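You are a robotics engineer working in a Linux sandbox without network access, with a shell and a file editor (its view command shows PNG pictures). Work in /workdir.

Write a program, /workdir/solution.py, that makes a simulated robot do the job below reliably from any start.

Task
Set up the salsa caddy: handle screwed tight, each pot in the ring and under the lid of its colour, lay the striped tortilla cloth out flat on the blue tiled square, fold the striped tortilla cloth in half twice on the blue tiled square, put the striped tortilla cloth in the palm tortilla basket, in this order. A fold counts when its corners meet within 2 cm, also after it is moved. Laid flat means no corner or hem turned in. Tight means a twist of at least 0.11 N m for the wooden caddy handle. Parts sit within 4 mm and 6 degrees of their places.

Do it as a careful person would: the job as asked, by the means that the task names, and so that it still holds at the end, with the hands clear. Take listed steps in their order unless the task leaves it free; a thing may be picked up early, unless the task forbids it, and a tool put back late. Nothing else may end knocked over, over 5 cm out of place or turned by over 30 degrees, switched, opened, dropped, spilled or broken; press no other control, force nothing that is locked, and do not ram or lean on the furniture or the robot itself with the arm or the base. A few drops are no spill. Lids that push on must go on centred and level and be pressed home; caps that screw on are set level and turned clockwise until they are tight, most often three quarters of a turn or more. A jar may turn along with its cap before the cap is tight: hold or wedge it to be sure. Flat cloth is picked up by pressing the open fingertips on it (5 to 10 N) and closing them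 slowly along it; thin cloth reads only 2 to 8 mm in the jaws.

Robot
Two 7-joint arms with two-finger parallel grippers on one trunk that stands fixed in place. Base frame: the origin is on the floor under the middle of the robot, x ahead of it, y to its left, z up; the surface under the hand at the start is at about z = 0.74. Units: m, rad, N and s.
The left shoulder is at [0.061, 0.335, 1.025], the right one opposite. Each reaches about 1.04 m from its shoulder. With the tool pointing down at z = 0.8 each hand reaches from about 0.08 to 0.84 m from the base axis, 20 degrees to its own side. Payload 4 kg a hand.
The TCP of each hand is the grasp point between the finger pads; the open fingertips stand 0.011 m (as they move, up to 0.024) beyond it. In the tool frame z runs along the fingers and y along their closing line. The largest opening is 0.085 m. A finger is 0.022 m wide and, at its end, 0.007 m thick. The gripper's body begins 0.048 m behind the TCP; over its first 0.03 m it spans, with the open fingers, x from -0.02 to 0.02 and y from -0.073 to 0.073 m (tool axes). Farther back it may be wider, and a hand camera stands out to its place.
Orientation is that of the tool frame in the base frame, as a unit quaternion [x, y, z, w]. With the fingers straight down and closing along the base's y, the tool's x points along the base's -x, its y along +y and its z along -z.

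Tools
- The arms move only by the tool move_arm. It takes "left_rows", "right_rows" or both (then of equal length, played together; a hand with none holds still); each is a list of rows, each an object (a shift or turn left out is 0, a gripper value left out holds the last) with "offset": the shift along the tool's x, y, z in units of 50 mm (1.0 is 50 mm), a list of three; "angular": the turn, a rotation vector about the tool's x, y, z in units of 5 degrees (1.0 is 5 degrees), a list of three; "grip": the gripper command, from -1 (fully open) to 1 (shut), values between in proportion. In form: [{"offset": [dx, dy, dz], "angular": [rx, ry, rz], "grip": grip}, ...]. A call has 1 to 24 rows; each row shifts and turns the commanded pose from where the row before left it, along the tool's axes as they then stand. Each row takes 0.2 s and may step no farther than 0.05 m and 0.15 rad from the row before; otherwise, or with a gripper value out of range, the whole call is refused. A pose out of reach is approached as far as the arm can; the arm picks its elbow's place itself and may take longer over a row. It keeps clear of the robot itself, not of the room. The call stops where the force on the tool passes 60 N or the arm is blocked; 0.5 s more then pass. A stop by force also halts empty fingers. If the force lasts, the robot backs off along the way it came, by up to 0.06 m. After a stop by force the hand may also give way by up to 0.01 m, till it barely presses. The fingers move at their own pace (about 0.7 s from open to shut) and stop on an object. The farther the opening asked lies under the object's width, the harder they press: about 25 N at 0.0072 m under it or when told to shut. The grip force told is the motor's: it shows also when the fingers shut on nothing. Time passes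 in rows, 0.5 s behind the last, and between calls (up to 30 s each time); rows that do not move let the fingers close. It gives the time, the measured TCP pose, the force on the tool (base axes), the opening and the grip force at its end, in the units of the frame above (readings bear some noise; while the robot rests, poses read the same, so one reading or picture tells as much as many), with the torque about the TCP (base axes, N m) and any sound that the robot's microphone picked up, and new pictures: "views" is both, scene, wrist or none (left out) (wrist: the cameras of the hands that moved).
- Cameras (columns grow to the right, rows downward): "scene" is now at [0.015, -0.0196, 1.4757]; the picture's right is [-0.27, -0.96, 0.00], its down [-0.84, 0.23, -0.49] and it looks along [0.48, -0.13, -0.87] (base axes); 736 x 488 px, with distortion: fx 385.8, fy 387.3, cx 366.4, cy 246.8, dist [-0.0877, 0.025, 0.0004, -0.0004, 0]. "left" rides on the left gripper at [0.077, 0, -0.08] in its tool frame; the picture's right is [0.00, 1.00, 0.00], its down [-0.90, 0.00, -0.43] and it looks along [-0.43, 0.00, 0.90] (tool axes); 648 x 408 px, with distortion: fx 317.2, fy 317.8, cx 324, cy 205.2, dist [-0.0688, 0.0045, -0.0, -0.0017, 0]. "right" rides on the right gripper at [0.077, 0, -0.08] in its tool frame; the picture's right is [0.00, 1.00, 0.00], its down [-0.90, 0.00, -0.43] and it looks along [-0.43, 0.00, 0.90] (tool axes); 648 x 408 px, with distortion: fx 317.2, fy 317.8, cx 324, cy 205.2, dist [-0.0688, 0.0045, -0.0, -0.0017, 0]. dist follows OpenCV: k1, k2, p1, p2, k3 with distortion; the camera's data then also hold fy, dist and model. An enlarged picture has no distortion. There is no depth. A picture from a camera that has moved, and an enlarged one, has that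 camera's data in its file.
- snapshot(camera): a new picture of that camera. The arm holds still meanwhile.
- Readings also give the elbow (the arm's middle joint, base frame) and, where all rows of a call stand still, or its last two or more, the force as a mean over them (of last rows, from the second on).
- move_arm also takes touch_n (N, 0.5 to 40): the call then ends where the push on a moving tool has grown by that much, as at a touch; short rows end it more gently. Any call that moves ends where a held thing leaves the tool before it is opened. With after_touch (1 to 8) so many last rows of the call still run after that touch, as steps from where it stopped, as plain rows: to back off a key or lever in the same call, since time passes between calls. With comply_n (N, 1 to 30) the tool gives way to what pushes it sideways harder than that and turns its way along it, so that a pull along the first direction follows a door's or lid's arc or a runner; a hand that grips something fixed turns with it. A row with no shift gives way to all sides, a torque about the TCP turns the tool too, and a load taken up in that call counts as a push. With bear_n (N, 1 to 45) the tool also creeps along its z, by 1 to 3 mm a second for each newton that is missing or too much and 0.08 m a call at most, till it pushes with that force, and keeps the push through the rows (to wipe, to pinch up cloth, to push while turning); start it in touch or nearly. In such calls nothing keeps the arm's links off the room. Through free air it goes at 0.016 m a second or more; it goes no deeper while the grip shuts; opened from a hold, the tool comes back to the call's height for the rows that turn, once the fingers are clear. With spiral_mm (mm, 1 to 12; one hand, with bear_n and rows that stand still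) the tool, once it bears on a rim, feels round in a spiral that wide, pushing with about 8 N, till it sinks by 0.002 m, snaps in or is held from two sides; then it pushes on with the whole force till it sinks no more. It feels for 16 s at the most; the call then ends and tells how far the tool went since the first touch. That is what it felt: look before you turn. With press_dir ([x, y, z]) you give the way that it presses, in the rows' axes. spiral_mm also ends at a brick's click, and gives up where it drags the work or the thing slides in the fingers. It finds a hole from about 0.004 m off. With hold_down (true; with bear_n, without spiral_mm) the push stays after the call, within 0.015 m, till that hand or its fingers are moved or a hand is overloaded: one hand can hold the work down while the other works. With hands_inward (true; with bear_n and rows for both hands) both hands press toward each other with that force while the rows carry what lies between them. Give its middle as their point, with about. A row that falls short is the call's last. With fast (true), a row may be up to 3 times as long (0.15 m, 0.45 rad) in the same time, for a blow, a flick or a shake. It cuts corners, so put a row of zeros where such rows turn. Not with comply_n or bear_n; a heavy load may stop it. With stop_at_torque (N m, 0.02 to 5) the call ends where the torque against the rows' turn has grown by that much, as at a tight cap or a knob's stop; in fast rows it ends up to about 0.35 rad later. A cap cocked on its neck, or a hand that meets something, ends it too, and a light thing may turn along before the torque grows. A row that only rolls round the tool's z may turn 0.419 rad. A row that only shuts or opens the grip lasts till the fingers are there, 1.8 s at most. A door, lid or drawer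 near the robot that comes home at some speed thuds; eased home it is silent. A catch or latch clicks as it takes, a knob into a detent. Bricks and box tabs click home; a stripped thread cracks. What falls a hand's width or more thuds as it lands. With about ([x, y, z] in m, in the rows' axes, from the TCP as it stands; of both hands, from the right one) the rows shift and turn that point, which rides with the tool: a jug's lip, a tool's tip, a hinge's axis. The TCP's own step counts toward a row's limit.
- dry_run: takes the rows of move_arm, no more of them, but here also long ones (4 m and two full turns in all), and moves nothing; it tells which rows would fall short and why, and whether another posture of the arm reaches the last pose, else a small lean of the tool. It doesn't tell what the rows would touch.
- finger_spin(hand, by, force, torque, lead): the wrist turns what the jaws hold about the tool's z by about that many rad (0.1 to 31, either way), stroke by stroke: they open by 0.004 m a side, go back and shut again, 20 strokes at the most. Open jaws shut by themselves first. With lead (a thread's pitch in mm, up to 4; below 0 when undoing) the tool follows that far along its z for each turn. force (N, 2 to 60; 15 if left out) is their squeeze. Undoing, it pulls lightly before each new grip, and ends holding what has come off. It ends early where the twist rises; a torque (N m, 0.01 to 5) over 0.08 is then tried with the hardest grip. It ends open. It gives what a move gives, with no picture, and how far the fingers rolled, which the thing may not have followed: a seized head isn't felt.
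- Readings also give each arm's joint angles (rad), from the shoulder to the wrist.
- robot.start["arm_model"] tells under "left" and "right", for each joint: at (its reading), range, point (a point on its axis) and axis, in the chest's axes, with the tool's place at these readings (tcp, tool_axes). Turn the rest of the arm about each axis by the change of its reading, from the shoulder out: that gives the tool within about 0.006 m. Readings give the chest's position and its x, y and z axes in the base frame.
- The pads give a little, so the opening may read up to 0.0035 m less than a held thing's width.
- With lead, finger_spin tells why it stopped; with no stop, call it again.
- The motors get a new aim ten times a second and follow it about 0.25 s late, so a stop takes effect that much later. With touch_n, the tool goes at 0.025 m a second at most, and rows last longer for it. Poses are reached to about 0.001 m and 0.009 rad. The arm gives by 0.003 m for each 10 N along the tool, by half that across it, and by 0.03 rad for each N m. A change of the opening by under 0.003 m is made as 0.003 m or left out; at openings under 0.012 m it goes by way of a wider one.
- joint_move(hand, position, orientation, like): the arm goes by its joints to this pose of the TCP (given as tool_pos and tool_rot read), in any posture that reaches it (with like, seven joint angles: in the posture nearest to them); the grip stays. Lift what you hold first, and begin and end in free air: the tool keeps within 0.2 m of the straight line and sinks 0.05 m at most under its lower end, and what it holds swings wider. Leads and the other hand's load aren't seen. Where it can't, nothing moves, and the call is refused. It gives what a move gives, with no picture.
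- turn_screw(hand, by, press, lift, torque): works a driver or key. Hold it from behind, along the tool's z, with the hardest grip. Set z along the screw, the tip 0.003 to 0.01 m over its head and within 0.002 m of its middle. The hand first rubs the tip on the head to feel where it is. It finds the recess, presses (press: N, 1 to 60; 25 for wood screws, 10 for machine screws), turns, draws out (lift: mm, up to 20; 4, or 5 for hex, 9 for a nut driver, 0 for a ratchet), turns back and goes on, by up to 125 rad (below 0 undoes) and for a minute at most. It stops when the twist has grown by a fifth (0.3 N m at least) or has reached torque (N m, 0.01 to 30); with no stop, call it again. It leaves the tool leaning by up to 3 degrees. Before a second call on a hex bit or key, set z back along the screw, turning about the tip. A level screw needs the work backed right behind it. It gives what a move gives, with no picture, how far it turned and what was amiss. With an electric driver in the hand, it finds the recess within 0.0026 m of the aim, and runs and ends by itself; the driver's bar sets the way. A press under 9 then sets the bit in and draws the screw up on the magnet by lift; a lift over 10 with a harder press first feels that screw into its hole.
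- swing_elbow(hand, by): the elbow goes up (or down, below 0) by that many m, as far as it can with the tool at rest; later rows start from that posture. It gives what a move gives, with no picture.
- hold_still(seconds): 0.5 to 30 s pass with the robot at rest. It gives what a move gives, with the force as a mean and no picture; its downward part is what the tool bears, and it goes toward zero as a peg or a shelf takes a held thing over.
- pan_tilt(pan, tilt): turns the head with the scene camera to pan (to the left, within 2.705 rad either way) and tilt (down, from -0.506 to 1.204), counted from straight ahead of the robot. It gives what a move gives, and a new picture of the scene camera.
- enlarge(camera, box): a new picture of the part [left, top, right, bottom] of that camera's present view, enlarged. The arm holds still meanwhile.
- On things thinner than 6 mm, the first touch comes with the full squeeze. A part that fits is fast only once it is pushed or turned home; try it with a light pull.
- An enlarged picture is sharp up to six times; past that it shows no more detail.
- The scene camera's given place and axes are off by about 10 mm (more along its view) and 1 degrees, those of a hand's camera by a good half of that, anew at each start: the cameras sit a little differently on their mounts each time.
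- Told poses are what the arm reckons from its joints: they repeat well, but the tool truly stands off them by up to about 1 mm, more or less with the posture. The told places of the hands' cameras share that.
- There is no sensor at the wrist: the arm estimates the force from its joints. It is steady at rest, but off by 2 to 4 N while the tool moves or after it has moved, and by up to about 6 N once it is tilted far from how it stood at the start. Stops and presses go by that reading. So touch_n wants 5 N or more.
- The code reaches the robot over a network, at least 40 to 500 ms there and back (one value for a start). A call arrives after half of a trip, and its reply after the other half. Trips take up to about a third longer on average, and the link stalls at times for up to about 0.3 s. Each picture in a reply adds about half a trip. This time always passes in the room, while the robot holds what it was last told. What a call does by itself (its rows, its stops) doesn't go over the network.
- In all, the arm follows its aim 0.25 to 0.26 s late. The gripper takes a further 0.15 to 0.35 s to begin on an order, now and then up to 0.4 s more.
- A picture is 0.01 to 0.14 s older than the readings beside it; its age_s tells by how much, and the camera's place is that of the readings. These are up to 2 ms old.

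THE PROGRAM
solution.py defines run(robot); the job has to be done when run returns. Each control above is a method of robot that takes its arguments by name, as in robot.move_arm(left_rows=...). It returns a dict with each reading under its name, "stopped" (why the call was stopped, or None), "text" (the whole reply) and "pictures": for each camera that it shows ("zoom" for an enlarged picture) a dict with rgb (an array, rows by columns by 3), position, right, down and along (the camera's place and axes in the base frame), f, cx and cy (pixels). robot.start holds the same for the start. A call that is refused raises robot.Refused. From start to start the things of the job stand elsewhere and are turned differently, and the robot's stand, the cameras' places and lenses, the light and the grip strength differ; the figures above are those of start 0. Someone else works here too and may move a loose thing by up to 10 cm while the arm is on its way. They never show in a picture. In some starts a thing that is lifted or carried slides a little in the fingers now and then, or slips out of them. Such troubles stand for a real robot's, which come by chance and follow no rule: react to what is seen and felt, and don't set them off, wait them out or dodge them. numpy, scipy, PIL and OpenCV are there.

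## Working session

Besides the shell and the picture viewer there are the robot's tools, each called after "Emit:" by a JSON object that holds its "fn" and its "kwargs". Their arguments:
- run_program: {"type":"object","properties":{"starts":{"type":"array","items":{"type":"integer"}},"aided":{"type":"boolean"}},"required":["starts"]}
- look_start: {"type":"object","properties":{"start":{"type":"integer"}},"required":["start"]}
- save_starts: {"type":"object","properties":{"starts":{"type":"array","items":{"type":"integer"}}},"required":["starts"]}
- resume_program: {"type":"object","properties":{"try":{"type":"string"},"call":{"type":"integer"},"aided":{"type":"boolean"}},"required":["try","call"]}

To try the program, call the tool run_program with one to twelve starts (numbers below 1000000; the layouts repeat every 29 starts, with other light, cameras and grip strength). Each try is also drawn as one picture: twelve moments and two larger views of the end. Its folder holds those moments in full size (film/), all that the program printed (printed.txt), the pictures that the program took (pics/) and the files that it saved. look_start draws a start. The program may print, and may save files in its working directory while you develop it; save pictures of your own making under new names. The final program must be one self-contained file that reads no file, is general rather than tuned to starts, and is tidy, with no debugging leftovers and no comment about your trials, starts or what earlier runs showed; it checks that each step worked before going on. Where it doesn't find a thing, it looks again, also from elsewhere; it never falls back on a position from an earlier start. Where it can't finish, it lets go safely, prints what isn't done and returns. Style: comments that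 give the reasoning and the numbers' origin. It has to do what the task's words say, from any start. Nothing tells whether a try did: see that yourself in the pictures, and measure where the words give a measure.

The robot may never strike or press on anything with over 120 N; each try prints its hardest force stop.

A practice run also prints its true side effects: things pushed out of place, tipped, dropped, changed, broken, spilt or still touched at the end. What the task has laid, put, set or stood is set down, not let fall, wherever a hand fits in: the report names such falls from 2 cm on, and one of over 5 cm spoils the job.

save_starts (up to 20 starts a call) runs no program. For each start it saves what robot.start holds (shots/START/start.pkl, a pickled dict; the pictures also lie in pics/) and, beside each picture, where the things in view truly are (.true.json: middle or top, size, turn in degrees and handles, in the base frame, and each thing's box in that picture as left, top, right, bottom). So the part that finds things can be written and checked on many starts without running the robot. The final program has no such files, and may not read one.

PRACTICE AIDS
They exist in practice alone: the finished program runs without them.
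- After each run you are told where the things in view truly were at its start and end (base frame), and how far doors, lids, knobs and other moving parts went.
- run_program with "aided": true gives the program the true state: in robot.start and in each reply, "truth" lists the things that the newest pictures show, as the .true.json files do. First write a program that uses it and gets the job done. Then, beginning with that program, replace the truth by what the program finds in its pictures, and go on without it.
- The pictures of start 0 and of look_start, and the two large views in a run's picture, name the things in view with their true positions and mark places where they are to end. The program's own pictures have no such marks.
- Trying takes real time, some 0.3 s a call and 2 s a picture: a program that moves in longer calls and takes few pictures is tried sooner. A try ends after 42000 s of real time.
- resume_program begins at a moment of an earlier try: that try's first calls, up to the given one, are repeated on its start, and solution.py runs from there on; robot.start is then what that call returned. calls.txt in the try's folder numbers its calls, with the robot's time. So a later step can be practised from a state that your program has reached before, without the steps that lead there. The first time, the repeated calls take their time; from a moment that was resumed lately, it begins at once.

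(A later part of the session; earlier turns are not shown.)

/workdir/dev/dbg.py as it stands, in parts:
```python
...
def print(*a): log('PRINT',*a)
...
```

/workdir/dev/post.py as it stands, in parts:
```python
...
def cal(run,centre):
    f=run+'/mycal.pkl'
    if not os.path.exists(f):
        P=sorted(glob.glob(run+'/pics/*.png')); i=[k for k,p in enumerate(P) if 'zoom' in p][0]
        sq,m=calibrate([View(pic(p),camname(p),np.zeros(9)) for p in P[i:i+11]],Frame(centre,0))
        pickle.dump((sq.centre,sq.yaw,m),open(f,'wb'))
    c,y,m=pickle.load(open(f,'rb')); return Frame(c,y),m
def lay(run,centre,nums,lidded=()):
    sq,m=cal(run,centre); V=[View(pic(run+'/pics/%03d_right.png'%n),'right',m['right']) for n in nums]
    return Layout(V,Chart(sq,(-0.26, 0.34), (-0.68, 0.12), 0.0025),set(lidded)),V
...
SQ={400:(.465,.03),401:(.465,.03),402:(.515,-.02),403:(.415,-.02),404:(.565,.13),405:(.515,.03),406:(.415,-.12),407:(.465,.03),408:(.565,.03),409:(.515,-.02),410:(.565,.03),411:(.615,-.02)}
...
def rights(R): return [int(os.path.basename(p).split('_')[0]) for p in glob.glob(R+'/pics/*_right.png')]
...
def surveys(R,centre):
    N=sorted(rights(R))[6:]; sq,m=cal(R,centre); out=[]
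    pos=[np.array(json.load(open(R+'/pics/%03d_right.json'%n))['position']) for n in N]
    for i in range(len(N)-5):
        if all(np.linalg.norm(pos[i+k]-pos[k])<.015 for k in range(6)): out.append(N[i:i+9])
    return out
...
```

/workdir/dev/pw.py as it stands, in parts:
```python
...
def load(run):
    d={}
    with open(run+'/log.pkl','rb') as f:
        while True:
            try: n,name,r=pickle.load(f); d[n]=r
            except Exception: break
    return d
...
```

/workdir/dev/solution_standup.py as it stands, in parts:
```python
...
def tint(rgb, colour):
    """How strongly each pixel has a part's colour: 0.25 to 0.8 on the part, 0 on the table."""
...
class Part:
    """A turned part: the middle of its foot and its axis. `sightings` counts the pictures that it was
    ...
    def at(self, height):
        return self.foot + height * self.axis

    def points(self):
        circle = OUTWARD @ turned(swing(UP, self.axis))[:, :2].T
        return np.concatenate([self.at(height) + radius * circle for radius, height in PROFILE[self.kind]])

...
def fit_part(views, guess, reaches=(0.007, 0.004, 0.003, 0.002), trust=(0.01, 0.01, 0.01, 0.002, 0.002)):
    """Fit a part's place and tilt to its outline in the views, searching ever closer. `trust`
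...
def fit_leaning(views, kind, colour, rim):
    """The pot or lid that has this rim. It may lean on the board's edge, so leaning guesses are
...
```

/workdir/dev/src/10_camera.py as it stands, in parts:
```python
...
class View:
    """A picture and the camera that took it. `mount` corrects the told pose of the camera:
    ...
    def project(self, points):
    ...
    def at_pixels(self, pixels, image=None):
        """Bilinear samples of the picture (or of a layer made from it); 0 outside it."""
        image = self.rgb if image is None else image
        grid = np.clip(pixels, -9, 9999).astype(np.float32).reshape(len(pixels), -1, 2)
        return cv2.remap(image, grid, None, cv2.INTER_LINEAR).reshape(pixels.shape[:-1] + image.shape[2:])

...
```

Emit:
{"fn": "run_program", "kwargs": {"starts": [429,412,425,428,435,437], "aided": true}}

```text
start 429: the program ran to its end; ended at 316 s after 196 calls; force stops 0; side effects: none; picture: runs/138_start429/film.png
truly, at the start (base frame, m): stone caddy base middle [0.585, -0.27, 0.756], turned -90.0 degrees; red salsa pot middle [0.39, -0.034, 0.761], turned -132.0 degrees; red pot lid middle [0.335, -0.264, 0.763], turned -87.0 degrees; green salsa pot middle [0.44, -0.249, 0.769], turned -95.0 degrees; green pot lid middle [0.313, -0.463, 0.76], turned 16.0 degrees; white cream pot middle [0.397, -0.348, 0.769], turned 179.0 degrees; white pot lid middle [0.322, -0.161, 0.763], turned -110.0 degrees; wooden caddy handle middle [0.413, -0.415, 0.81], turned -87.0 degrees; striped tortilla cloth middle [0.644, 0.389, 0.757], its own corners [[0.764, 0.423, 0.741], [0.701, 0.443, 0.744], [0.588, 0.327, 0.741], [0.72, 0.376, 0.78]], 24% lying open; blue tiled square top [0.465, 0.03,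 0.74], turned 90.0 degrees; tortilla basket top [0.385, 0.358, 0.745], turned -86.0 degrees; palm tortilla basket middle [0.385, 0.358, 0.76], turned -86.0 degrees; purple prep board middle [0.377, -0.297, 0.744], turned -87.0 degrees; caddy leaflet middle [0.836, 0.079, 0.873], turned -88.0 degrees
truly, at the end (base frame, m): stone caddy base middle [0.583, -0.271, 0.756], turned -90.0 degrees; red salsa pot middle [0.39, -0.034, 0.761], turned -132.0 degrees; red pot lid middle [0.335, -0.264, 0.763], turned -87.0 degrees; green salsa pot middle [0.44, -0.249, 0.769], turned -95.0 degrees; green pot lid middle [0.313, -0.463, 0.76], turned 16.0 degrees; white cream pot middle [0.397, -0.348, 0.769], turned 179.0 degrees; white pot lid middle [0.322, -0.161, 0.763], turned -110.0 degrees; wooden caddy handle middle [0.62, -0.283, 0.777], turned 88.0 degrees; striped tortilla cloth middle [0.644, 0.389, 0.757], its own corners [[0.764, 0.423, 0.741], [0.701, 0.443, 0.744], [0.588, 0.327, 0.741], [0.72, 0.376, 0.78]], 24% lying open; blue tiled square top [0.465, 0.03, 0.74], turned 90.0 degrees; tortilla basket top [0.385, 0.358, 0.745], turned -86.0 degrees; palm tortilla basket middle [0.385, 0.358, 0.76], turned -86.0 degrees; purple prep board middle [0.377, -0.297, 0.744], turned -87.0 degrees; caddy leaflet middle [0.836, 0.079, 0.873], turned -88.0 degrees
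standing support 0.65
dropped [[0.483, -0.27, 0.769]]
fallen [ 0.483 -0.27   0.768] [0.77 0.62 0.15] 0.91 [[0.483, -0.27, 0.769]]
  stood [[0.546, -0.027, 0.802]]
mount_handle: the brown handle touched too early
mount_handle: the handle does not stand on the stud

start 412: the program ran to its end; ended at 217 s after 102 calls; force stops 0; side effects: none; picture: runs/138_start412/film.png
truly, at the start (base frame, m): stone caddy base middle [0.603, -0.3, 0.756], turned -169.0 degrees; red salsa pot middle [0.396, -0.087, 0.761], turned 53.0 degrees; red pot lid middle [0.329, -0.331, 0.763], turned -89.0 degrees; green salsa pot middle [0.41, -0.37, 0.769], turned 140.0 degrees; green pot lid middle [0.308, -0.41, 0.763], turned 105.0 degrees; white cream pot middle [0.293, -0.492, 0.769], turned 97.0 degrees; white pot lid middle [0.328, -0.253, 0.763], turned -89.0 degrees; wooden caddy handle middle [0.401, -0.486, 0.81], turned -89.0 degrees; striped tortilla cloth middle [0.677, 0.381, 0.754], its own corners [[0.802, 0.398, 0.741], [0.739, 0.428, 0.741], [0.614, 0.321, 0.741], [0.71, 0.312, 0.74]], 26% lying open; blue tiled square top [0.465, -0.02, 0.74], turned 90.0 degrees; tortilla basket top [0.398, 0.31, 0.745], turned -89.0 degrees; purple prep board middle [0.369, -0.366, 0.744], turned -89.0 degrees; palm tortilla basket middle [0.398, 0.31, 0.76], turned -89.0 degrees; caddy leaflet middle [0.869, -0.139, 0.873], turned -98.0 degrees
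truly, at the end (base frame, m): stone caddy base middle [0.603, -0.3, 0.756], turned -169.0 degrees; red salsa pot middle [0.396, -0.087, 0.761], turned 53.0 degrees; red pot lid middle [0.329, -0.331, 0.763], turned -89.0 degrees; green salsa pot middle [0.409, -0.365, 0.769], turned 139.0 degrees; green pot lid middle [0.308, -0.41, 0.763], turned 105.0 degrees; white cream pot middle [0.293, -0.492, 0.769], turned 97.0 degrees; white pot lid middle [0.328, -0.253, 0.763], turned -89.0 degrees; wooden caddy handle middle [0.605, -0.636, 0.754], turned -59.0 degrees; striped tortilla cloth middle [0.677, 0.381, 0.754], its own corners [[0.802, 0.398, 0.741], [0.739, 0.428, 0.741], [0.614, 0.321, 0.741], [0.71, 0.312, 0.74]], 26% lying open; blue tiled square top [0.465, -0.02, 0.74], turned 90.0 degrees; tortilla basket top [0.398, 0.31, 0.745], turned -89.0 degrees; purple prep board middle [0.369, -0.366, 0.744], turned -89.0 degrees; palm tortilla basket middle [0.398, 0.31, 0.76], turned -89.0 degrees
standing support 0.71
dropped [[0.468, -0.409, 0.76]]
fallen [ 0.467 -0.409  0.758] [-0.87 -0.48  0.11] 0.94 [[0.468, -0.409, 0.76]]
mount_handle: the jaws read 0.000 m, not the width of the brown handle
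fallen [ 0.467 -0.409  0.758] [-0.87 -0.48  0.12] 0.96 [[0.468, -0.409, 0.76]]
mount_handle: the jaws read 0.000 m, not the width of the brown handle

start 425: the program ran to its end; ended at 246 s after 125 calls; force stops 0; side effects: none; picture: runs/138_start425/film.png
truly, at the start (base frame, m): stone caddy base middle [0.555, -0.258, 0.756], turned -85.0 degrees; red salsa pot middle [0.415, -0.03, 0.761], turned -25.0 degrees; red pot lid middle [0.285, -0.289, 0.763], turned -90.0 degrees; green salsa pot middle [0.386, -0.287, 0.769], turned 79.0 degrees; green pot lid middle [0.275, -0.47, 0.763], turned 68.0 degrees; white cream pot middle [0.264, -0.384, 0.769], turned -11.0 degrees; white pot lid middle [0.284, -0.043, 0.755], turned -174.0 degrees; wooden caddy handle middle [0.355, -0.445, 0.81], turned -90.0 degrees; striped tortilla cloth middle [0.593, 0.344, 0.756], its own corners [[0.712, 0.296, 0.764], [0.667, 0.384, 0.741], [0.553, 0.332, 0.741], [0.622, 0.312, 0.751]], 25% lying open; blue tiled square top [0.415, 0.03, 0.74], turned 90.0 degrees; tortilla basket top [0.341, 0.337, 0.745], turned -97.0 degrees; palm tortilla basket middle [0.341, 0.337, 0.76], turned -97.0 degrees; caddy leaflet middle [0.812, 0.047, 0.873], turned -97.0 degrees; purple prep board middle [0.325, -0.325, 0.744], turned -90.0 degrees
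truly, at the end (base frame, m): stone caddy base middle [0.555, -0.258, 0.756], turned -85.0 degrees; red salsa pot middle [0.415, -0.03, 0.761], turned -25.0 degrees; red pot lid middle [0.285, -0.289, 0.763], turned -90.0 degrees; green salsa pot middle [0.386, -0.287, 0.769], turned 79.0 degrees; green pot lid middle [0.275, -0.47, 0.763], turned 68.0 degrees; white pot lid middle [0.284, -0.043, 0.755], turned -174.0 degrees; wooden caddy handle middle [0.555, -0.258, 0.825], turned 18.0 degrees; striped tortilla cloth middle [0.593, 0.344, 0.756], its own corners [[0.712, 0.296, 0.764], [0.667, 0.384, 0.741], [0.553, 0.332, 0.741], [0.622, 0.312, 0.751]], 25% lying open; blue tiled square top [0.415, 0.03, 0.74], turned 90.0 degrees; tortilla basket top [0.341, 0.337, 0.745], turned -97.0 degrees; palm tortilla basket middle [0.341, 0.337, 0.76], turned -97.0 degrees; purple prep board middle [0.325, -0.325, 0.744], turned -90.0 degrees; caddy leaflet middle [0.812, 0.047, 0.873], turned -97.0 degrees
standing support 0.78
dropped [[0.49, -0.412, 0.754]]
fallen [ 0.49  -0.411  0.752] [ 0.92 -0.39  0.03] 0.85 [[0.49, -0.412, 0.754]]
  stood [[0.545, -0.034, 0.802]]
MOUNTED

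start 428: the program ran to its end; ended at 324 s after 166 calls; force stops 0; side effects: spilled 40 ml or g; something was spilt; picture: runs/138_start428/film.png
truly, at the start (base frame, m): stone caddy base middle [0.592, -0.344, 0.756], turned -104.0 degrees; red salsa pot middle [0.455, -0.114, 0.761], turned -30.0 degrees; red pot lid middle [0.335, -0.339, 0.763], turned -90.0 degrees; green salsa pot middle [0.415, -0.339, 0.769], turned -90.0 degrees; green pot lid middle [0.335, -0.417, 0.763], turned -90.0 degrees; white cream pot middle [0.33, -0.503, 0.769], turned -53.0 degrees; white pot lid middle [0.335, -0.261, 0.763], turned -90.0 degrees; wooden caddy handle middle [0.405, -0.495, 0.81], turned -90.0 degrees; striped tortilla cloth middle [0.669, 0.303, 0.757], its own corners [[0.791, 0.252, 0.768], [0.72, 0.335, 0.744], [0.611, 0.273, 0.742], [0.715, 0.296, 0.76]], 20% lying open; blue tiled square top [0.465, -0.02, 0.74], turned 90.0 degrees; tortilla basket top [0.394, 0.29, 0.745], turned -94.0 degrees; purple prep board middle [0.375, -0.375, 0.744], turned -90.0 degrees; palm tortilla basket middle [0.394, 0.29, 0.76], turned -94.0 degrees; caddy leaflet middle [0.839, 0.027, 0.873], turned -104.0 degrees
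truly, at the end (base frame, m): stone caddy base middle [0.592, -0.344, 0.756], turned -104.0 degrees; red salsa pot middle [0.455, -0.114, 0.761], turned -30.0 degrees; red pot lid middle [0.335, -0.339, 0.763], turned -90.0 degrees; green salsa pot middle [0.434, -0.3, 0.775], turned -120.0 degrees; green pot lid middle [0.335, -0.417, 0.763], turned -90.0 degrees; white cream pot middle [0.33, -0.503, 0.769], turned -53.0 degrees; white pot lid middle [0.335, -0.261, 0.763], turned -90.0 degrees; wooden caddy handle middle [0.592, -0.344, 0.825], turned -109.0 degrees; striped tortilla cloth middle [0.669, 0.303, 0.757], its own corners [[0.791, 0.252, 0.768], [0.72, 0.335, 0.744], [0.611, 0.273, 0.742], [0.715, 0.296, 0.76]], 20% lying open; blue tiled square top [0.465, -0.02, 0.74], turned 90.0 degrees; tortilla basket top [0.394, 0.29, 0.745], turned -94.0 degrees; palm tortilla basket middle [0.394, 0.29, 0.76], turned -94.0 degrees; purple prep board middle [0.375, -0.375, 0.744], turned -90.0 degrees; caddy leaflet middle [0.839, 0.027, 0.873], turned -104.0 degrees
standing support 0.63
dropped [[0.419, -0.381, 0.76]]
fallen [ 0.419 -0.381  0.758] [-0.97  0.22  0.11] 0.85 [[0.419, -0.381, 0.76]]
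mount_handle: the jaws read 0.000 m, not the width of the brown handle
fallen [ 0.425 -0.379  0.755] [-0.92  0.38  0.08] 0.64 [[0.424, -0.38, 0.76]]
  stood [[0.546, -0.027, 0.802]]
MOUNTED

start 435: the program ran to its end; ended at 215 s after 126 calls; force stops 0; side effects: none; picture: runs/138_start435/film.png
truly, at the start (base frame, m): stone caddy base middle [0.563, -0.408, 0.756], turned 4.0 degrees; red salsa pot middle [0.414, -0.244, 0.761], turned 5.0 degrees; red pot lid middle [0.285, -0.439, 0.763], turned -90.0 degrees; green salsa pot middle [0.365, -0.439, 0.769], turned -90.0 degrees; green pot lid middle [0.275, -0.551, 0.763], turned -85.0 degrees; white cream pot middle [0.365, -0.517, 0.769], turned -90.0 degrees; white pot lid middle [0.285, -0.361, 0.763], turned -90.0 degrees; wooden caddy handle middle [0.355, -0.595, 0.81], turned -90.0 degrees; striped tortilla cloth middle [0.601, 0.256, 0.756], its own corners [[0.724, 0.293, 0.741], [0.649, 0.309, 0.747], [0.539, 0.191, 0.741], [0.668, 0.25, 0.782]], 25% lying open; blue tiled square top [0.415, -0.12, 0.74], turned 90.0 degrees; tortilla basket top [0.35, 0.185, 0.745], turned -90.0 degrees; palm tortilla basket middle [0.35, 0.185, 0.76], turned -90.0 degrees; purple prep board middle [0.325, -0.475, 0.744], turned -90.0 degrees; caddy leaflet middle [0.804, -0.155, 0.873], turned -94.0 degrees; red peg middle [0.31, -1.115, 0.748], turned -6.0 degrees
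truly, at the end (base frame, m): stone caddy base middle [0.563, -0.409, 0.756], turned 4.0 degrees; red salsa pot middle [0.414, -0.244, 0.761], turned 5.0 degrees; red pot lid middle [0.285, -0.439, 0.763], turned -90.0 degrees; green salsa pot middle [0.365, -0.439, 0.769], turned -90.0 degrees; green pot lid middle [0.275, -0.551, 0.763], turned -85.0 degrees; white cream pot middle [0.365, -0.517, 0.769], turned -90.0 degrees; white pot lid middle [0.285, -0.361, 0.763], turned -90.0 degrees; wooden caddy handle middle [0.563, -0.409, 0.825], turned -133.0 degrees; striped tortilla cloth middle [0.601, 0.256, 0.756], its own corners [[0.724, 0.293, 0.741], [0.649, 0.309, 0.747], [0.539, 0.191, 0.741], [0.668, 0.25, 0.782]], 25% lying open; blue tiled square top [0.415, -0.12, 0.74], turned 90.0 degrees; tortilla basket top [0.35, 0.185, 0.745], turned -90.0 degrees; purple prep board middle [0.325, -0.475, 0.744], turned -90.0 degrees; caddy leaflet middle [0.804, -0.155, 0.873], turned -94.0 degrees; palm tortilla basket middle [0.35, 0.185, 0.76], turned -90.0 degrees
standing support 0.61
dropped [[0.536, -0.565, 0.754]]
fallen [ 0.536 -0.566  0.75 ] [ 0.96 -0.27 -0.  ] 0.98 [[0.536, -0.565, 0.754]]
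  stood [[0.492, -0.133, 0.802]]
MOUNTED

start 437: the program ran to its end; ended at 312 s after 182 calls; force stops 0; side effects: none; picture: runs/138_start437/film.png
truly, at the start (base frame, m): stone caddy base middle [0.68, -0.2, 0.756], turned -94.0 degrees; red salsa pot middle [0.507, -0.11, 0.761], turned -75.0 degrees; red pot lid middle [0.435, -0.289, 0.763], turned -90.0 degrees; green salsa pot middle [0.515, -0.289, 0.769], turned -90.0 degrees; green pot lid middle [0.425, -0.444, 0.763], turned 145.0 degrees; white cream pot middle [0.515, -0.367, 0.769], turned -90.0 degrees; white pot lid middle [0.435, -0.211, 0.763], turned -90.0 degrees; wooden caddy handle middle [0.505, -0.445, 0.81], turned -90.0 degrees; striped tortilla cloth middle [0.771, 0.461, 0.759], its own corners [[0.881, 0.42, 0.748], [0.832, 0.488, 0.741], [0.751, 0.454, 0.775], [0.818, 0.415, 0.77]], 18% lying open; blue tiled square top [0.565, 0.03, 0.74], turned 90.0 degrees; tortilla basket top [0.481, 0.368, 0.745], turned -86.0 degrees; purple prep board middle [0.475, -0.325, 0.744], turned -90.0 degrees; palm tortilla basket middle [0.481, 0.368, 0.76], turned -86.0 degrees
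truly, at the end (base frame, m): stone caddy base middle [0.68, -0.2, 0.756], turned -94.0 degrees; red salsa pot middle [0.507, -0.11, 0.761], turned -75.0 degrees; red pot lid middle [0.435, -0.289, 0.763], turned -90.0 degrees; green salsa pot middle [0.515, -0.289, 0.769], turned -90.0 degrees; green pot lid middle [0.425, -0.444, 0.763], turned 145.0 degrees; white cream pot middle [0.515, -0.367, 0.769], turned -90.0 degrees; white pot lid middle [0.435, -0.211, 0.763], turned -90.0 degrees; wooden caddy handle middle [0.641, -0.031, 0.802], turned -53.0 degrees; striped tortilla cloth middle [0.771, 0.461, 0.759], its own corners [[0.881, 0.42, 0.748], [0.832, 0.488, 0.741], [0.751, 0.454, 0.775], [0.818, 0.415, 0.77]], 18% lying open; blue tiled square top [0.565, 0.03, 0.74], turned 90.0 degrees; tortilla basket top [0.481, 0.368, 0.745], turned -86.0 degrees; palm tortilla basket middle [0.481, 0.368, 0.76], turned -86.0 degrees; caddy leaflet middle [0.96, -0.07, 0.873], turned -100.0 degrees; purple prep board middle [0.475, -0.325, 0.744], turned -90.0 degrees
standing support 0.71
dropped [[0.527, -0.218, 0.762]]
fallen [ 0.527 -0.218  0.761] [-0.43  0.9   0.01] 0.79 [[0.527, -0.218, 0.762]]
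  stood [[0.646, 0.018, 0.802]]
mount_handle: stopped in row 12 (right hand): the held thing left the tool; the commanded pose is now the measured one
mount_handle: the brown handle did not go into its seat
```

```bash
cd /workdir/dev; cp solution_final.py ../solution.py
```

```text
(no output)
```

```bash
cd /workdir/dev; cat > t2.py <<'E'
from post import *
SQ.update({428:(.465,-.02),429:(.465,.03),435:(.415,-.12),425:(.415,.03),437:(.565,.03)})
T={429:(.546,-.027),437:(.646,.018),425:(.545,-.034),435:(.492,-.133)}
STUD={429:(.585,-.27),437:(.68,-.2),425:(.555,-.258),435:(.563,-.408)}
for s in map(int,sys.argv[1:]):
  R='/workdir/runs/138_start%d'%s
  S=surveys(R,SQ[s]); N=sorted(rights(R)); sq,m=cal(R,SQ[s])
  for nums in S[2:4]:
    if len(nums)<9: continue
    L,V=lay(R,SQ[s],nums[:6])
    W=[View(pic(R+'/pics/%03d_right.png'%n),'right',m['right']) for n in nums[6:9]]
    c=fit_leaning(W,'handle','brown',L.handle.rim)
    print(s,nums[0],'stud err',((L.stud[:2]-STUD[s])*1e3).round(1),'true',T[s],'handle',L.handle.foot,L.handle.sightings,round(L.handle.support,2),'closer',c.foot.round(4),c.at(.104).round(4),c.axis,c.sightings,round(c.support,2))
E
timeout 100 python3 t2.py 429 425 & timeout 100 python3 t2.py 437 435; wait; sed -n '95,200p' ../runs/138_start429/calls.txt | cut -c1-70 | tr '\n' ';'; echo; sed -n '95,200p' ../runs/138_start437/calls.txt | cut -c1-70| tr '\n' ';'
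```

```text
429 99 stud err [-0.2 -0.6] true (0.546, -0.027) handle [ 0.544 -0.021  0.731] 1 0.98 closer [ 0.547 -0.026  0.742] [ 0.546 -0.027  0.846] [-0.012 -0.009  1.   ] 3 0.73
429 138 stud err [-2.  -1.4] true (0.546, -0.027) handle [ 0.544 -0.022  0.731] 1 0.98 closer [ 0.547 -0.026  0.742] [ 0.546 -0.028  0.846] [-0.01  -0.014  1.   ] 3 0.73
425 103 stud err [-0.   0.4] true (0.545, -0.034) handle [ 0.546 -0.03   0.734] 1 1.0 closer [ 0.547 -0.032  0.741] [ 0.546 -0.033  0.845] [-0.009 -0.014  1.   ] 3 0.74
437 101 stud err [ 0.2 -0.9] true (0.646, 0.018) handle [0.645 0.021 0.736] 1 0.82 closer [0.647 0.019 0.742] [0.646 0.018 0.846] [-0.009 -0.013  1.   ] 3 0.76
437 133 stud err [-0.  -0.7] true (0.646, 0.018) handle [ 0.655 -0.025  0.736] 1 0.98 closer [ 0.655 -0.027  0.742] [ 0.655 -0.028  0.846] [-0.003 -0.012  1.   ] 3 0.74
435 102 stud err [-1.7 -0.2] true (0.492, -0.133) handle [ 0.49  -0.131  0.736] 1 0.85 closer [ 0.492 -0.133  0.741] [ 0.49  -0.133  0.845] [-0.014 -0.003  1.   ] 3 0.79
95 174.7 s move_arm;96 174.7 s snapshot;97 175.9 s move_arm;98 176.0 s snapshot;99 178.8 s move_arm;100 178.9 s snapshot;101 180.9 s move_arm;102 182.4 s move_arm;103 184.4 s move_arm;104 185.7 s move_arm;105 191.1 s move_arm;106 193.0 s move_arm;107 193.1 s snapshot;108 195.1 s move_arm;109 200.4 s move_arm;110 202.4 s move_arm;111 204.5 s move_arm;112 205.7 s move_arm;113 207.2 s move_arm;114 209.0 s move_arm;115 209.1 s snapshot;116 210.8 s move_arm;117 210.8 s snapshot;118 212.6 s move_arm;119 212.6 s snapshot;120 215.3 s move_arm;121 215.4 s snapshot;122 217.6 s move_arm;123 217.6 s snapshot;124 219.0 s move_arm;125 219.0 s snapshot;126 226.8 s joint_move;127 230.1 s move_arm;128 230.1 s snapshot;129 232.1 s move_arm;130 232.1 s snapshot;131 233.3 s move_arm;132 233.3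 s snapshot;133 236.2 s move_arm;134 236.2 s snapshot;135 239.0 s move_arm;136 240.7 s move_arm;137 242.2 s move_arm;138 244.3 s move_arm;139 249.7 s move_arm;140 251.6 s move_arm;141 251.7 s snapshot;142 253.6 s move_arm;143 254.9 s move_arm;144 255.6 s move_arm;145 256.8 s move_arm;146 258.2 s move_arm;147 258.9 s move_arm;148 260.8 s move_arm;149 262.2 s move_arm;150 262.9 s move_arm;151 264.1 s move_arm;152 265.4 s move_arm;153 266.1 s move_arm;154 267.3 s move_arm;155 268.6 s move_arm;156 269.3 s move_arm;157 270.5 s move_arm;158 271.8 s move_arm;159 272.5 s move_arm;160 273.8 s move_arm;161 275.1 s move_arm;162 275.8 s move_arm;163 276.9 s move_arm;164 278.3 s move_arm;165 279.0 s move_arm;166 280.2 s move_arm;167 281.5 s move_arm;168 282.3 s move_arm;169 283.4 s move_arm;170 284.8 s move_arm;171 285.5 s move_arm;172 286.7 s move_arm;173 288.1 s move_arm;174 288.8 s move_arm;175 290.0 s move_arm;176 291.3 s move_arm;177 292.1 s move_arm;178 294.0 s move_arm;179 295.2 s move_arm;180 296.8 s move_arm;181 297.9 s move_arm;182 300.3 s move_arm;183 301.4 s move_arm;184 303.1 s move_arm;185 306.1 s move_arm;186 306.1 s snapshot;187 307.9 s move_arm;188 307.9 s snapshot;189 309.6 s move_arm;190 309.6 s snapshot;191 312.0 s move_arm;192 312.0 s snapshot;193 314.1 s move_arm;194 314.2 s snapshot;195 315.6 s move_arm;196 315.6 s snapshot;
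95 185.3 s move_arm;96 185.4 s snapshot;97 187.5 s move_arm;98 187.7 s snapshot;99 191.1 s move_arm;100 191.2 s snapshot;101 193.5 s move_arm;102 195.9 s move_arm;103 197.8 s move_arm;104 199.3 s move_arm;105 202.2 s move_arm;106 203.6 s move_arm;107 205.1 s move_arm;108 207.1 s move_arm;109 207.2 s snapshot;110 209.1 s move_arm;111 209.3 s snapshot;112 211.2 s move_arm;113 211.3 s snapshot;114 213.8 s move_arm;115 214.0 s snapshot;116 216.5 s move_arm;117 216.7 s snapshot;118 219.0 s move_arm;119 219.1 s snapshot;120 223.2 s move_arm;121 223.4 s snapshot;122 225.5 s move_arm;123 225.7 s snapshot;124 227.0 s move_arm;125 227.2 s snapshot;126 230.1 s move_arm;127 230.2 s snapshot;128 232.6 s move_arm;129 234.9 s move_arm;130 237.3 s move_arm;131 238.8 s move_arm;132 243.9 s move_arm;133 244.0 s snapshot;134 246.1 s move_arm;135 247.7 s move_arm;136 248.5 s move_arm;137 249.6 s move_arm;138 251.1 s move_arm;139 252.0 s move_arm;140 253.2 s move_arm;141 254.8 s move_arm;142 255.7 s move_arm;143 256.8 s move_arm;144 258.5 s move_arm;145 259.3 s move_arm;146 260.4 s move_arm;147 262.0 s move_arm;148 262.9 s move_arm;149 263.9 s move_arm;150 265.5 s move_arm;151 266.4 s move_arm;152 267.6 s move_arm;153 269.2 s move_arm;154 270.1 s move_arm;155 271.4 s move_arm;156 272.9 s move_arm;157 273.8 s move_arm;158 275.1 s move_arm;159 276.6 s move_arm;160 277.4 s move_arm;161 278.7 s move_arm;162 280.3 s move_arm;163 281.2 s move_arm;164 282.6 s move_arm;165 284.2 s move_arm;166 285.1 s move_arm;167 286.3 s move_arm;168 287.9 s move_arm;169 288.7 s move_arm;170 290.0 s move_arm;171 291.6 s move_arm;172 292.4 s move_arm;173 293.7 s move_arm;174 295.2 s move_arm;175 296.0 s move_arm;176 297.3 s move_arm;177 298.9 s move_arm;178 299.8 s move_arm;179 305.1 s move_arm;180 309.0 s move_arm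;181 310.4 s move_arm;182 312.2 s move_arm;
```

View /workdir/runs/138_start428/film.png

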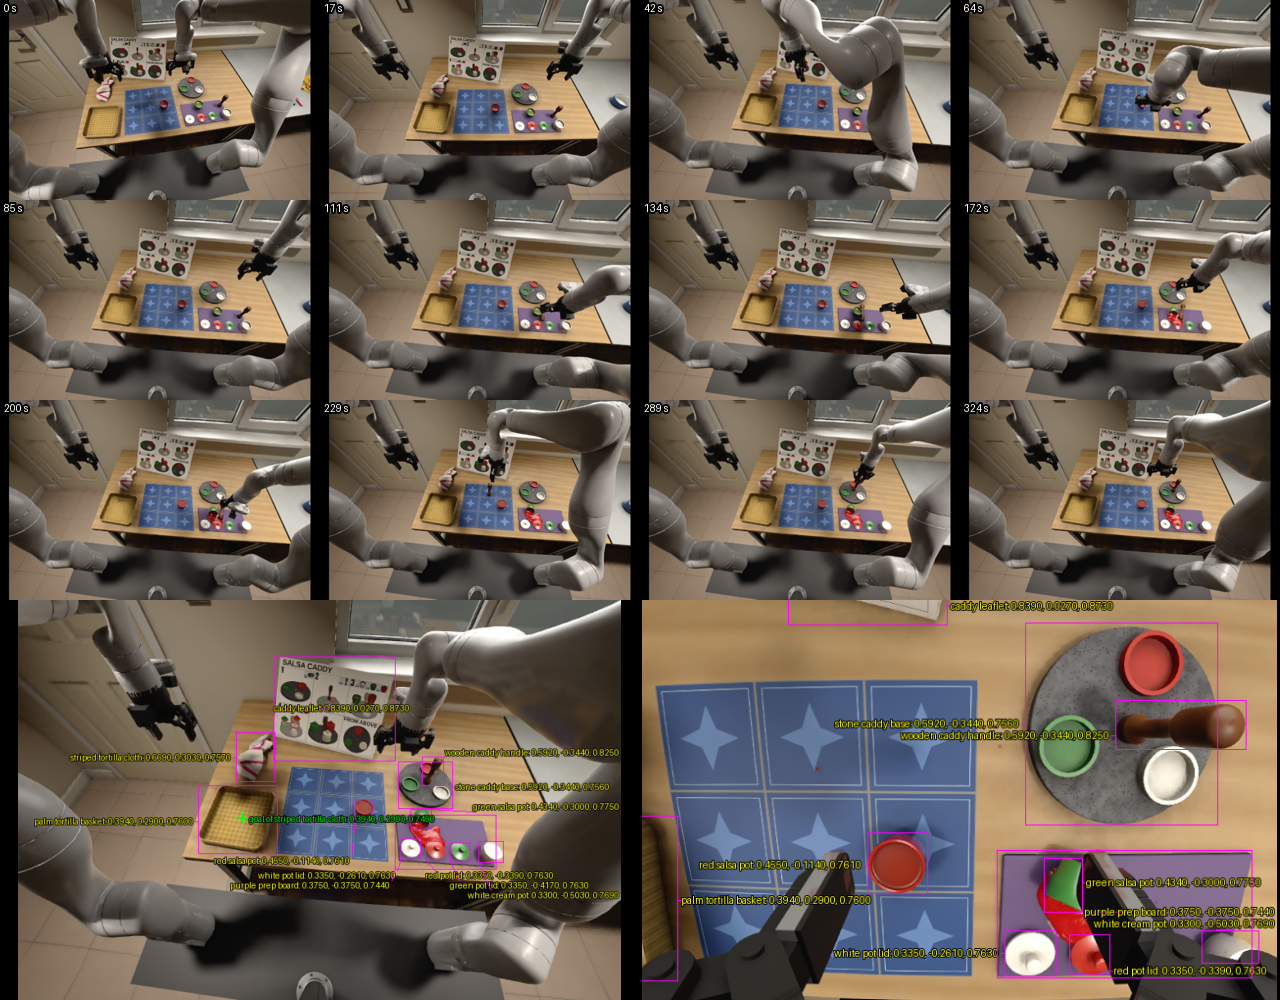

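```bash
cd /workdir/dev; cat ../runs/138_start429/pics/000_right.json | tr -d ' \n'; echo; cat ../start0/pics/000_right.json | tr -d ' \n'; echo; sed -n 1,60p src/20_motion.py | grep -n -i "cam" ; grep -n "def hand_balls" -A22 src/*.py; grep -n "class Block" -A25 src/*.py
cat > t5.py <<'E'
from post import *
SQ.update({428:(.465,-.02),429:(.465,.03),435:(.415,-.12),425:(.415,.03),437:(.565,.03)})
a=np.arctan2(.43,.9); M=np.array([[0,1,0],[-np.cos(a),0,-np.sin(a)],[-np.sin(a),0,np.cos(a)]]).T
ims=[]
for run,s in [(138,429),(138,437),(138,425),(138,435),(133,401),(133,403),(133,408),(136,412),(136,418)]:
  R='/workdir/runs/%d_start%d'%(run,s)
  N=sorted(rights(R)); sq,m=cal(R,SQ[s])
  for n in N[12:(16 if run!=138 else 99)]:
    j=json.load(open(R+'/pics/%03d_right.json'%n)); Rc=np.array([j['right'],j['down'],j['along']]).T; Rt=Rc@M.T; tcp=np.array(j['position'])-Rt@[.077,0,-.08]
    if not .89<tcp[2]<.95: continue
    v=View(pic(R+'/pics/%03d_right.png'%n),'right',m['right'])
    g=Part('handle','brown',tcp+Rt@[0,0,.104],-Rt[:,2])
    if tint(v.at_pixels(v.project(np.array([g.at(.1),g.at(.115)]))),'brown').min()<.1: continue
    f=fit_part([v],g,(0.012,0.007,0.004,0.003,0.002),(0.01,0.01,1,0.002,0.002))
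    print(s,n,'tcp',tcp,'z',Rt[:,2].round(2),'foot off mm',(Rt.T@(f.foot-g.foot)*1e3).round(1),'head',(Rt.T@(f.at(.104)-tcp)*1e3).round(1),round(f.support,2))
    im=np.ascontiguousarray(v.picture['rgb'][:,:,::-1]).copy()
    for q in v.project(g.points()[::2]): cv2.circle(im,tuple(int(round(x)) for x in q),0,(255,255,0),-1)
    im=cv2.resize(im[120:,214:434],None,fx=1.4,fy=1.4); cv2.putText(im,'%d %d'%(s,n),(5,20),0,.6,(255,255,255),2); ims.append(im)
while len(ims)%6: ims.append(0*ims[0])
cv2.imwrite('/tmp/a.png',np.vstack([np.hstack(ims[i:i+6]) for i in range(0,len(ims),6)]))
E
timeout 100 python3 t5.py
```

```text
{"position":[0.4323,-0.1905,1.1108],"right":[-0.0007,1.0,-0.0008],"down":[0.9024,0.0009,0.4308],"along":[0.4308,-0.0005,-0.9024],"f":317.2,"cx":324.0,"cy":205.2,"fy":317.8,"dist":[-0.0688,0.0045,-0.0,-0.0017,0],"model":"radial","age_s":0.045}
{"position":[0.426,-0.3725,1.1028],"right":[-0.0021,1.0,-0.0005],"down":[0.9015,0.002,0.4327],"along":[0.4327,0.0004,-0.9015],"f":317.2,"cx":324.0,"cy":205.2,"fy":317.8,"dist":[-0.0688,0.0045,-0.0,-0.0017,0],"model":"radial","age_s":0.126}
5:CAMERA_AT = np.array([0.077, 0.0, -0.08])       # a hand's camera, in its tool frame
12:    """Tool orientation with the fingers down and closing across the direction `yaw`. The camera
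50:    """The pose that puts the hand's camera at `eye`. Tipped by 0.25 rad, the part of its picture
52:    return within_reach(hand, eye, pointing_down(yaw, lean) @ turned([0, 0.25, 0]), CAMERA_AT)
src/55_grip.py:16:def hand_balls(hand, pose):
src/55_grip.py-17-    """The hand's balls in the base frame, and one more for the forearm, on its way to the shoulder."""
src/55_grip.py-18-    balls = np.column_stack([pose[0] + HAND_SHAPE[:, :3] @ pose[1].T, HAND_SHAPE[:, 3]])
src/55_grip.py-19-    return np.vstack([balls, balls[-1] + [*0.11 * unit(SHOULDER[hand][:2] - balls[-1, :2]), 0, -0.02]])
src/55_grip.py-20-
src/55_grip.py-21-
src/55_grip.py-22-def tips_at(hand, xy, height, yaw, lean=(0, 0, 0)):
src/55_grip.py-23-    """The pose that has the fingertips at this place; on the table, level with each other if it can be."""
src/55_grip.py-24-    arguments = hand, above(xy, height), pointing_down(yaw, lean), (0, 0, fingertips(PINCH / 2))
src/55_grip.py-25-    pose = within_reach(*arguments, level_jaws=height < 0.03 and abs(arguments[2][2, 1]) < 0.01)
src/55_grip.py-26-    reached = np.linalg.norm(wrist_of(pose) - SHOULDER[hand]) < WRIST_RANGE[1] + 0.003
src/55_grip.py-27-    return pose if reached and pose[1][2, 2] < -np.cos(0.62) else within_reach(*arguments)
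src/55_grip.py-28-
src/55_grip.py-29-
src/55_grip.py-30-def wrist_of(pose):
src/55_grip.py-31-    return pose[0] - WRIST_BACK * pose[1][:, 2]
src/55_grip.py-32-
src/55_grip.py-33-
src/55_grip.py-34-def room(hand, pose, blocks):
src/55_grip.py-35-    """The hand's gap to the blocks, and to the other upper arm, which the wrist meets 0.18 m from
src/55_grip.py-36-    its shoulder. A lean that lifts a fingertip off the table counts as no room."""
src/55_grip.py-37-    gap = min(block.clearance(hand_balls(hand, pose)) for block in blocks)
src/55_grip.py-38-    gap = min(gap, dist(wrist_of(pose), SHOULDER[OTHER[hand]]) - 0.19)
src/50_sheet.py:36:class Block:
src/50_sheet.py-37-    """Something that stands on the table: a box with rounded corners, or a cylinder.
src/50_sheet.py-38-    Of a hollow one only the wall is in the way."""
src/50_sheet.py-39-
src/50_sheet.py-40-    def __init__(self, frame, width, radius, height, hollow=False):
src/50_sheet.py-41-        self.frame, self.radius, self.height, self.hollow = frame, radius, height, hollow
src/50_sheet.py-42-        self.straight = width / 2 - radius
src/50_sheet.py-43-
src/50_sheet.py-44-    def outside(self, points):
src/50_sheet.py-45-        """How far points lie outside its outline; below 0 within."""
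src/50_sheet.py-46-        past = np.abs(self.frame.local(points)) - self.straight
src/50_sheet.py-47-        return np.linalg.norm(np.maximum(past, 0), axis=-1) + np.minimum(past.max(axis=-1), 0) - self.radius
src/50_sheet.py-48-
src/50_sheet.py-49-    def clearance(self, balls):
src/50_sheet.py-50-        """The least gap to any of the balls (x, y, z, radius)."""
src/50_sheet.py-51-        beside = np.abs(self.outside(balls)) if self.hollow else np.maximum(self.outside(balls), 0)
src/50_sheet.py-52-        return np.min(np.hypot(beside, np.maximum(balls[:, 2] - TABLE - self.height, 0)) - balls[:, 3])
src/50_sheet.py-53-
src/50_sheet.py-54-    def silhouette(self, view, chart, height):
src/50_sheet.py-55-        """1 where it covers a chart that is drawn at that height."""
src/50_sheet.py-56-        rim = self.frame.world(np.sign(OUTWARD) * self.straight + OUTWARD * self.radius)
src/50_sheet.py-57-        rays = np.concatenate([above(rim, 0.005), above(rim, self.height)]) - view.pos
src/50_sheet.py-58-        points = view.pos + rays * (TABLE + height - view.pos[2]) / rays[:, 2:]
src/50_sheet.py-59-        hull = cv2.convexHull(np.int32(chart.index(points)[:, ::-1] * 16))
src/50_sheet.py-60-        return cv2.fillConvexPoly(np.zeros(chart.xy.shape[:2], np.float32), hull, 1, shift=4)
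src/50_sheet.py-61-
429 168 tcp [ 0.582 -0.273  0.905] z [ 0.  0. -1.] foot off mm [ 0.9 -0.7  0. ] head [ 5.9 -2.9  0.2] 0.73
437 160 tcp [ 0.68  -0.2    0.907] z [ 0.01 -0.01 -1.  ] foot off mm [-1.1  0.6  0.6] head [ 2.5 -1.   0.7] 0.9
425 133 tcp [ 0.555 -0.258  0.906] z [ 0.01 -0.   -1.  ] foot off mm [-1.2 -0.   0.7] head [ 1.1 -0.8  0.7] 0.98
435 132 tcp [ 0.56  -0.408  0.907] z [-0.   -0.01 -1.  ] foot off mm [ 0.4 -0.5 -0.7] head [ 2.3 -0.3 -0.7] 0.97
401 62 tcp [ 0.602 -0.376  0.905] z [-0.  0. -1.] foot off mm [ 0.3 -0.9  0.6] head [ 0.  -1.5  0.6] 0.95
403 61 tcp [ 0.537 -0.301  0.906] z [ 0.01  0.   -1.  ] foot off mm [0.5 0.8 0.1] head [ 1.3 -0.9  0.1] 0.83
408 61 tcp [ 0.679 -0.201  0.905] z [ 0.  0. -1.] foot off mm [-0.3  0.2  0.2] head [ 1.6 -0.9  0.2] 0.92
418 63 tcp [ 0.547 -0.467  0.906] z [ 0. -0. -1.] foot off mm [-0.6 -1.1 -0.2] head [ 1.9  0.5 -0.2] 0.87
```

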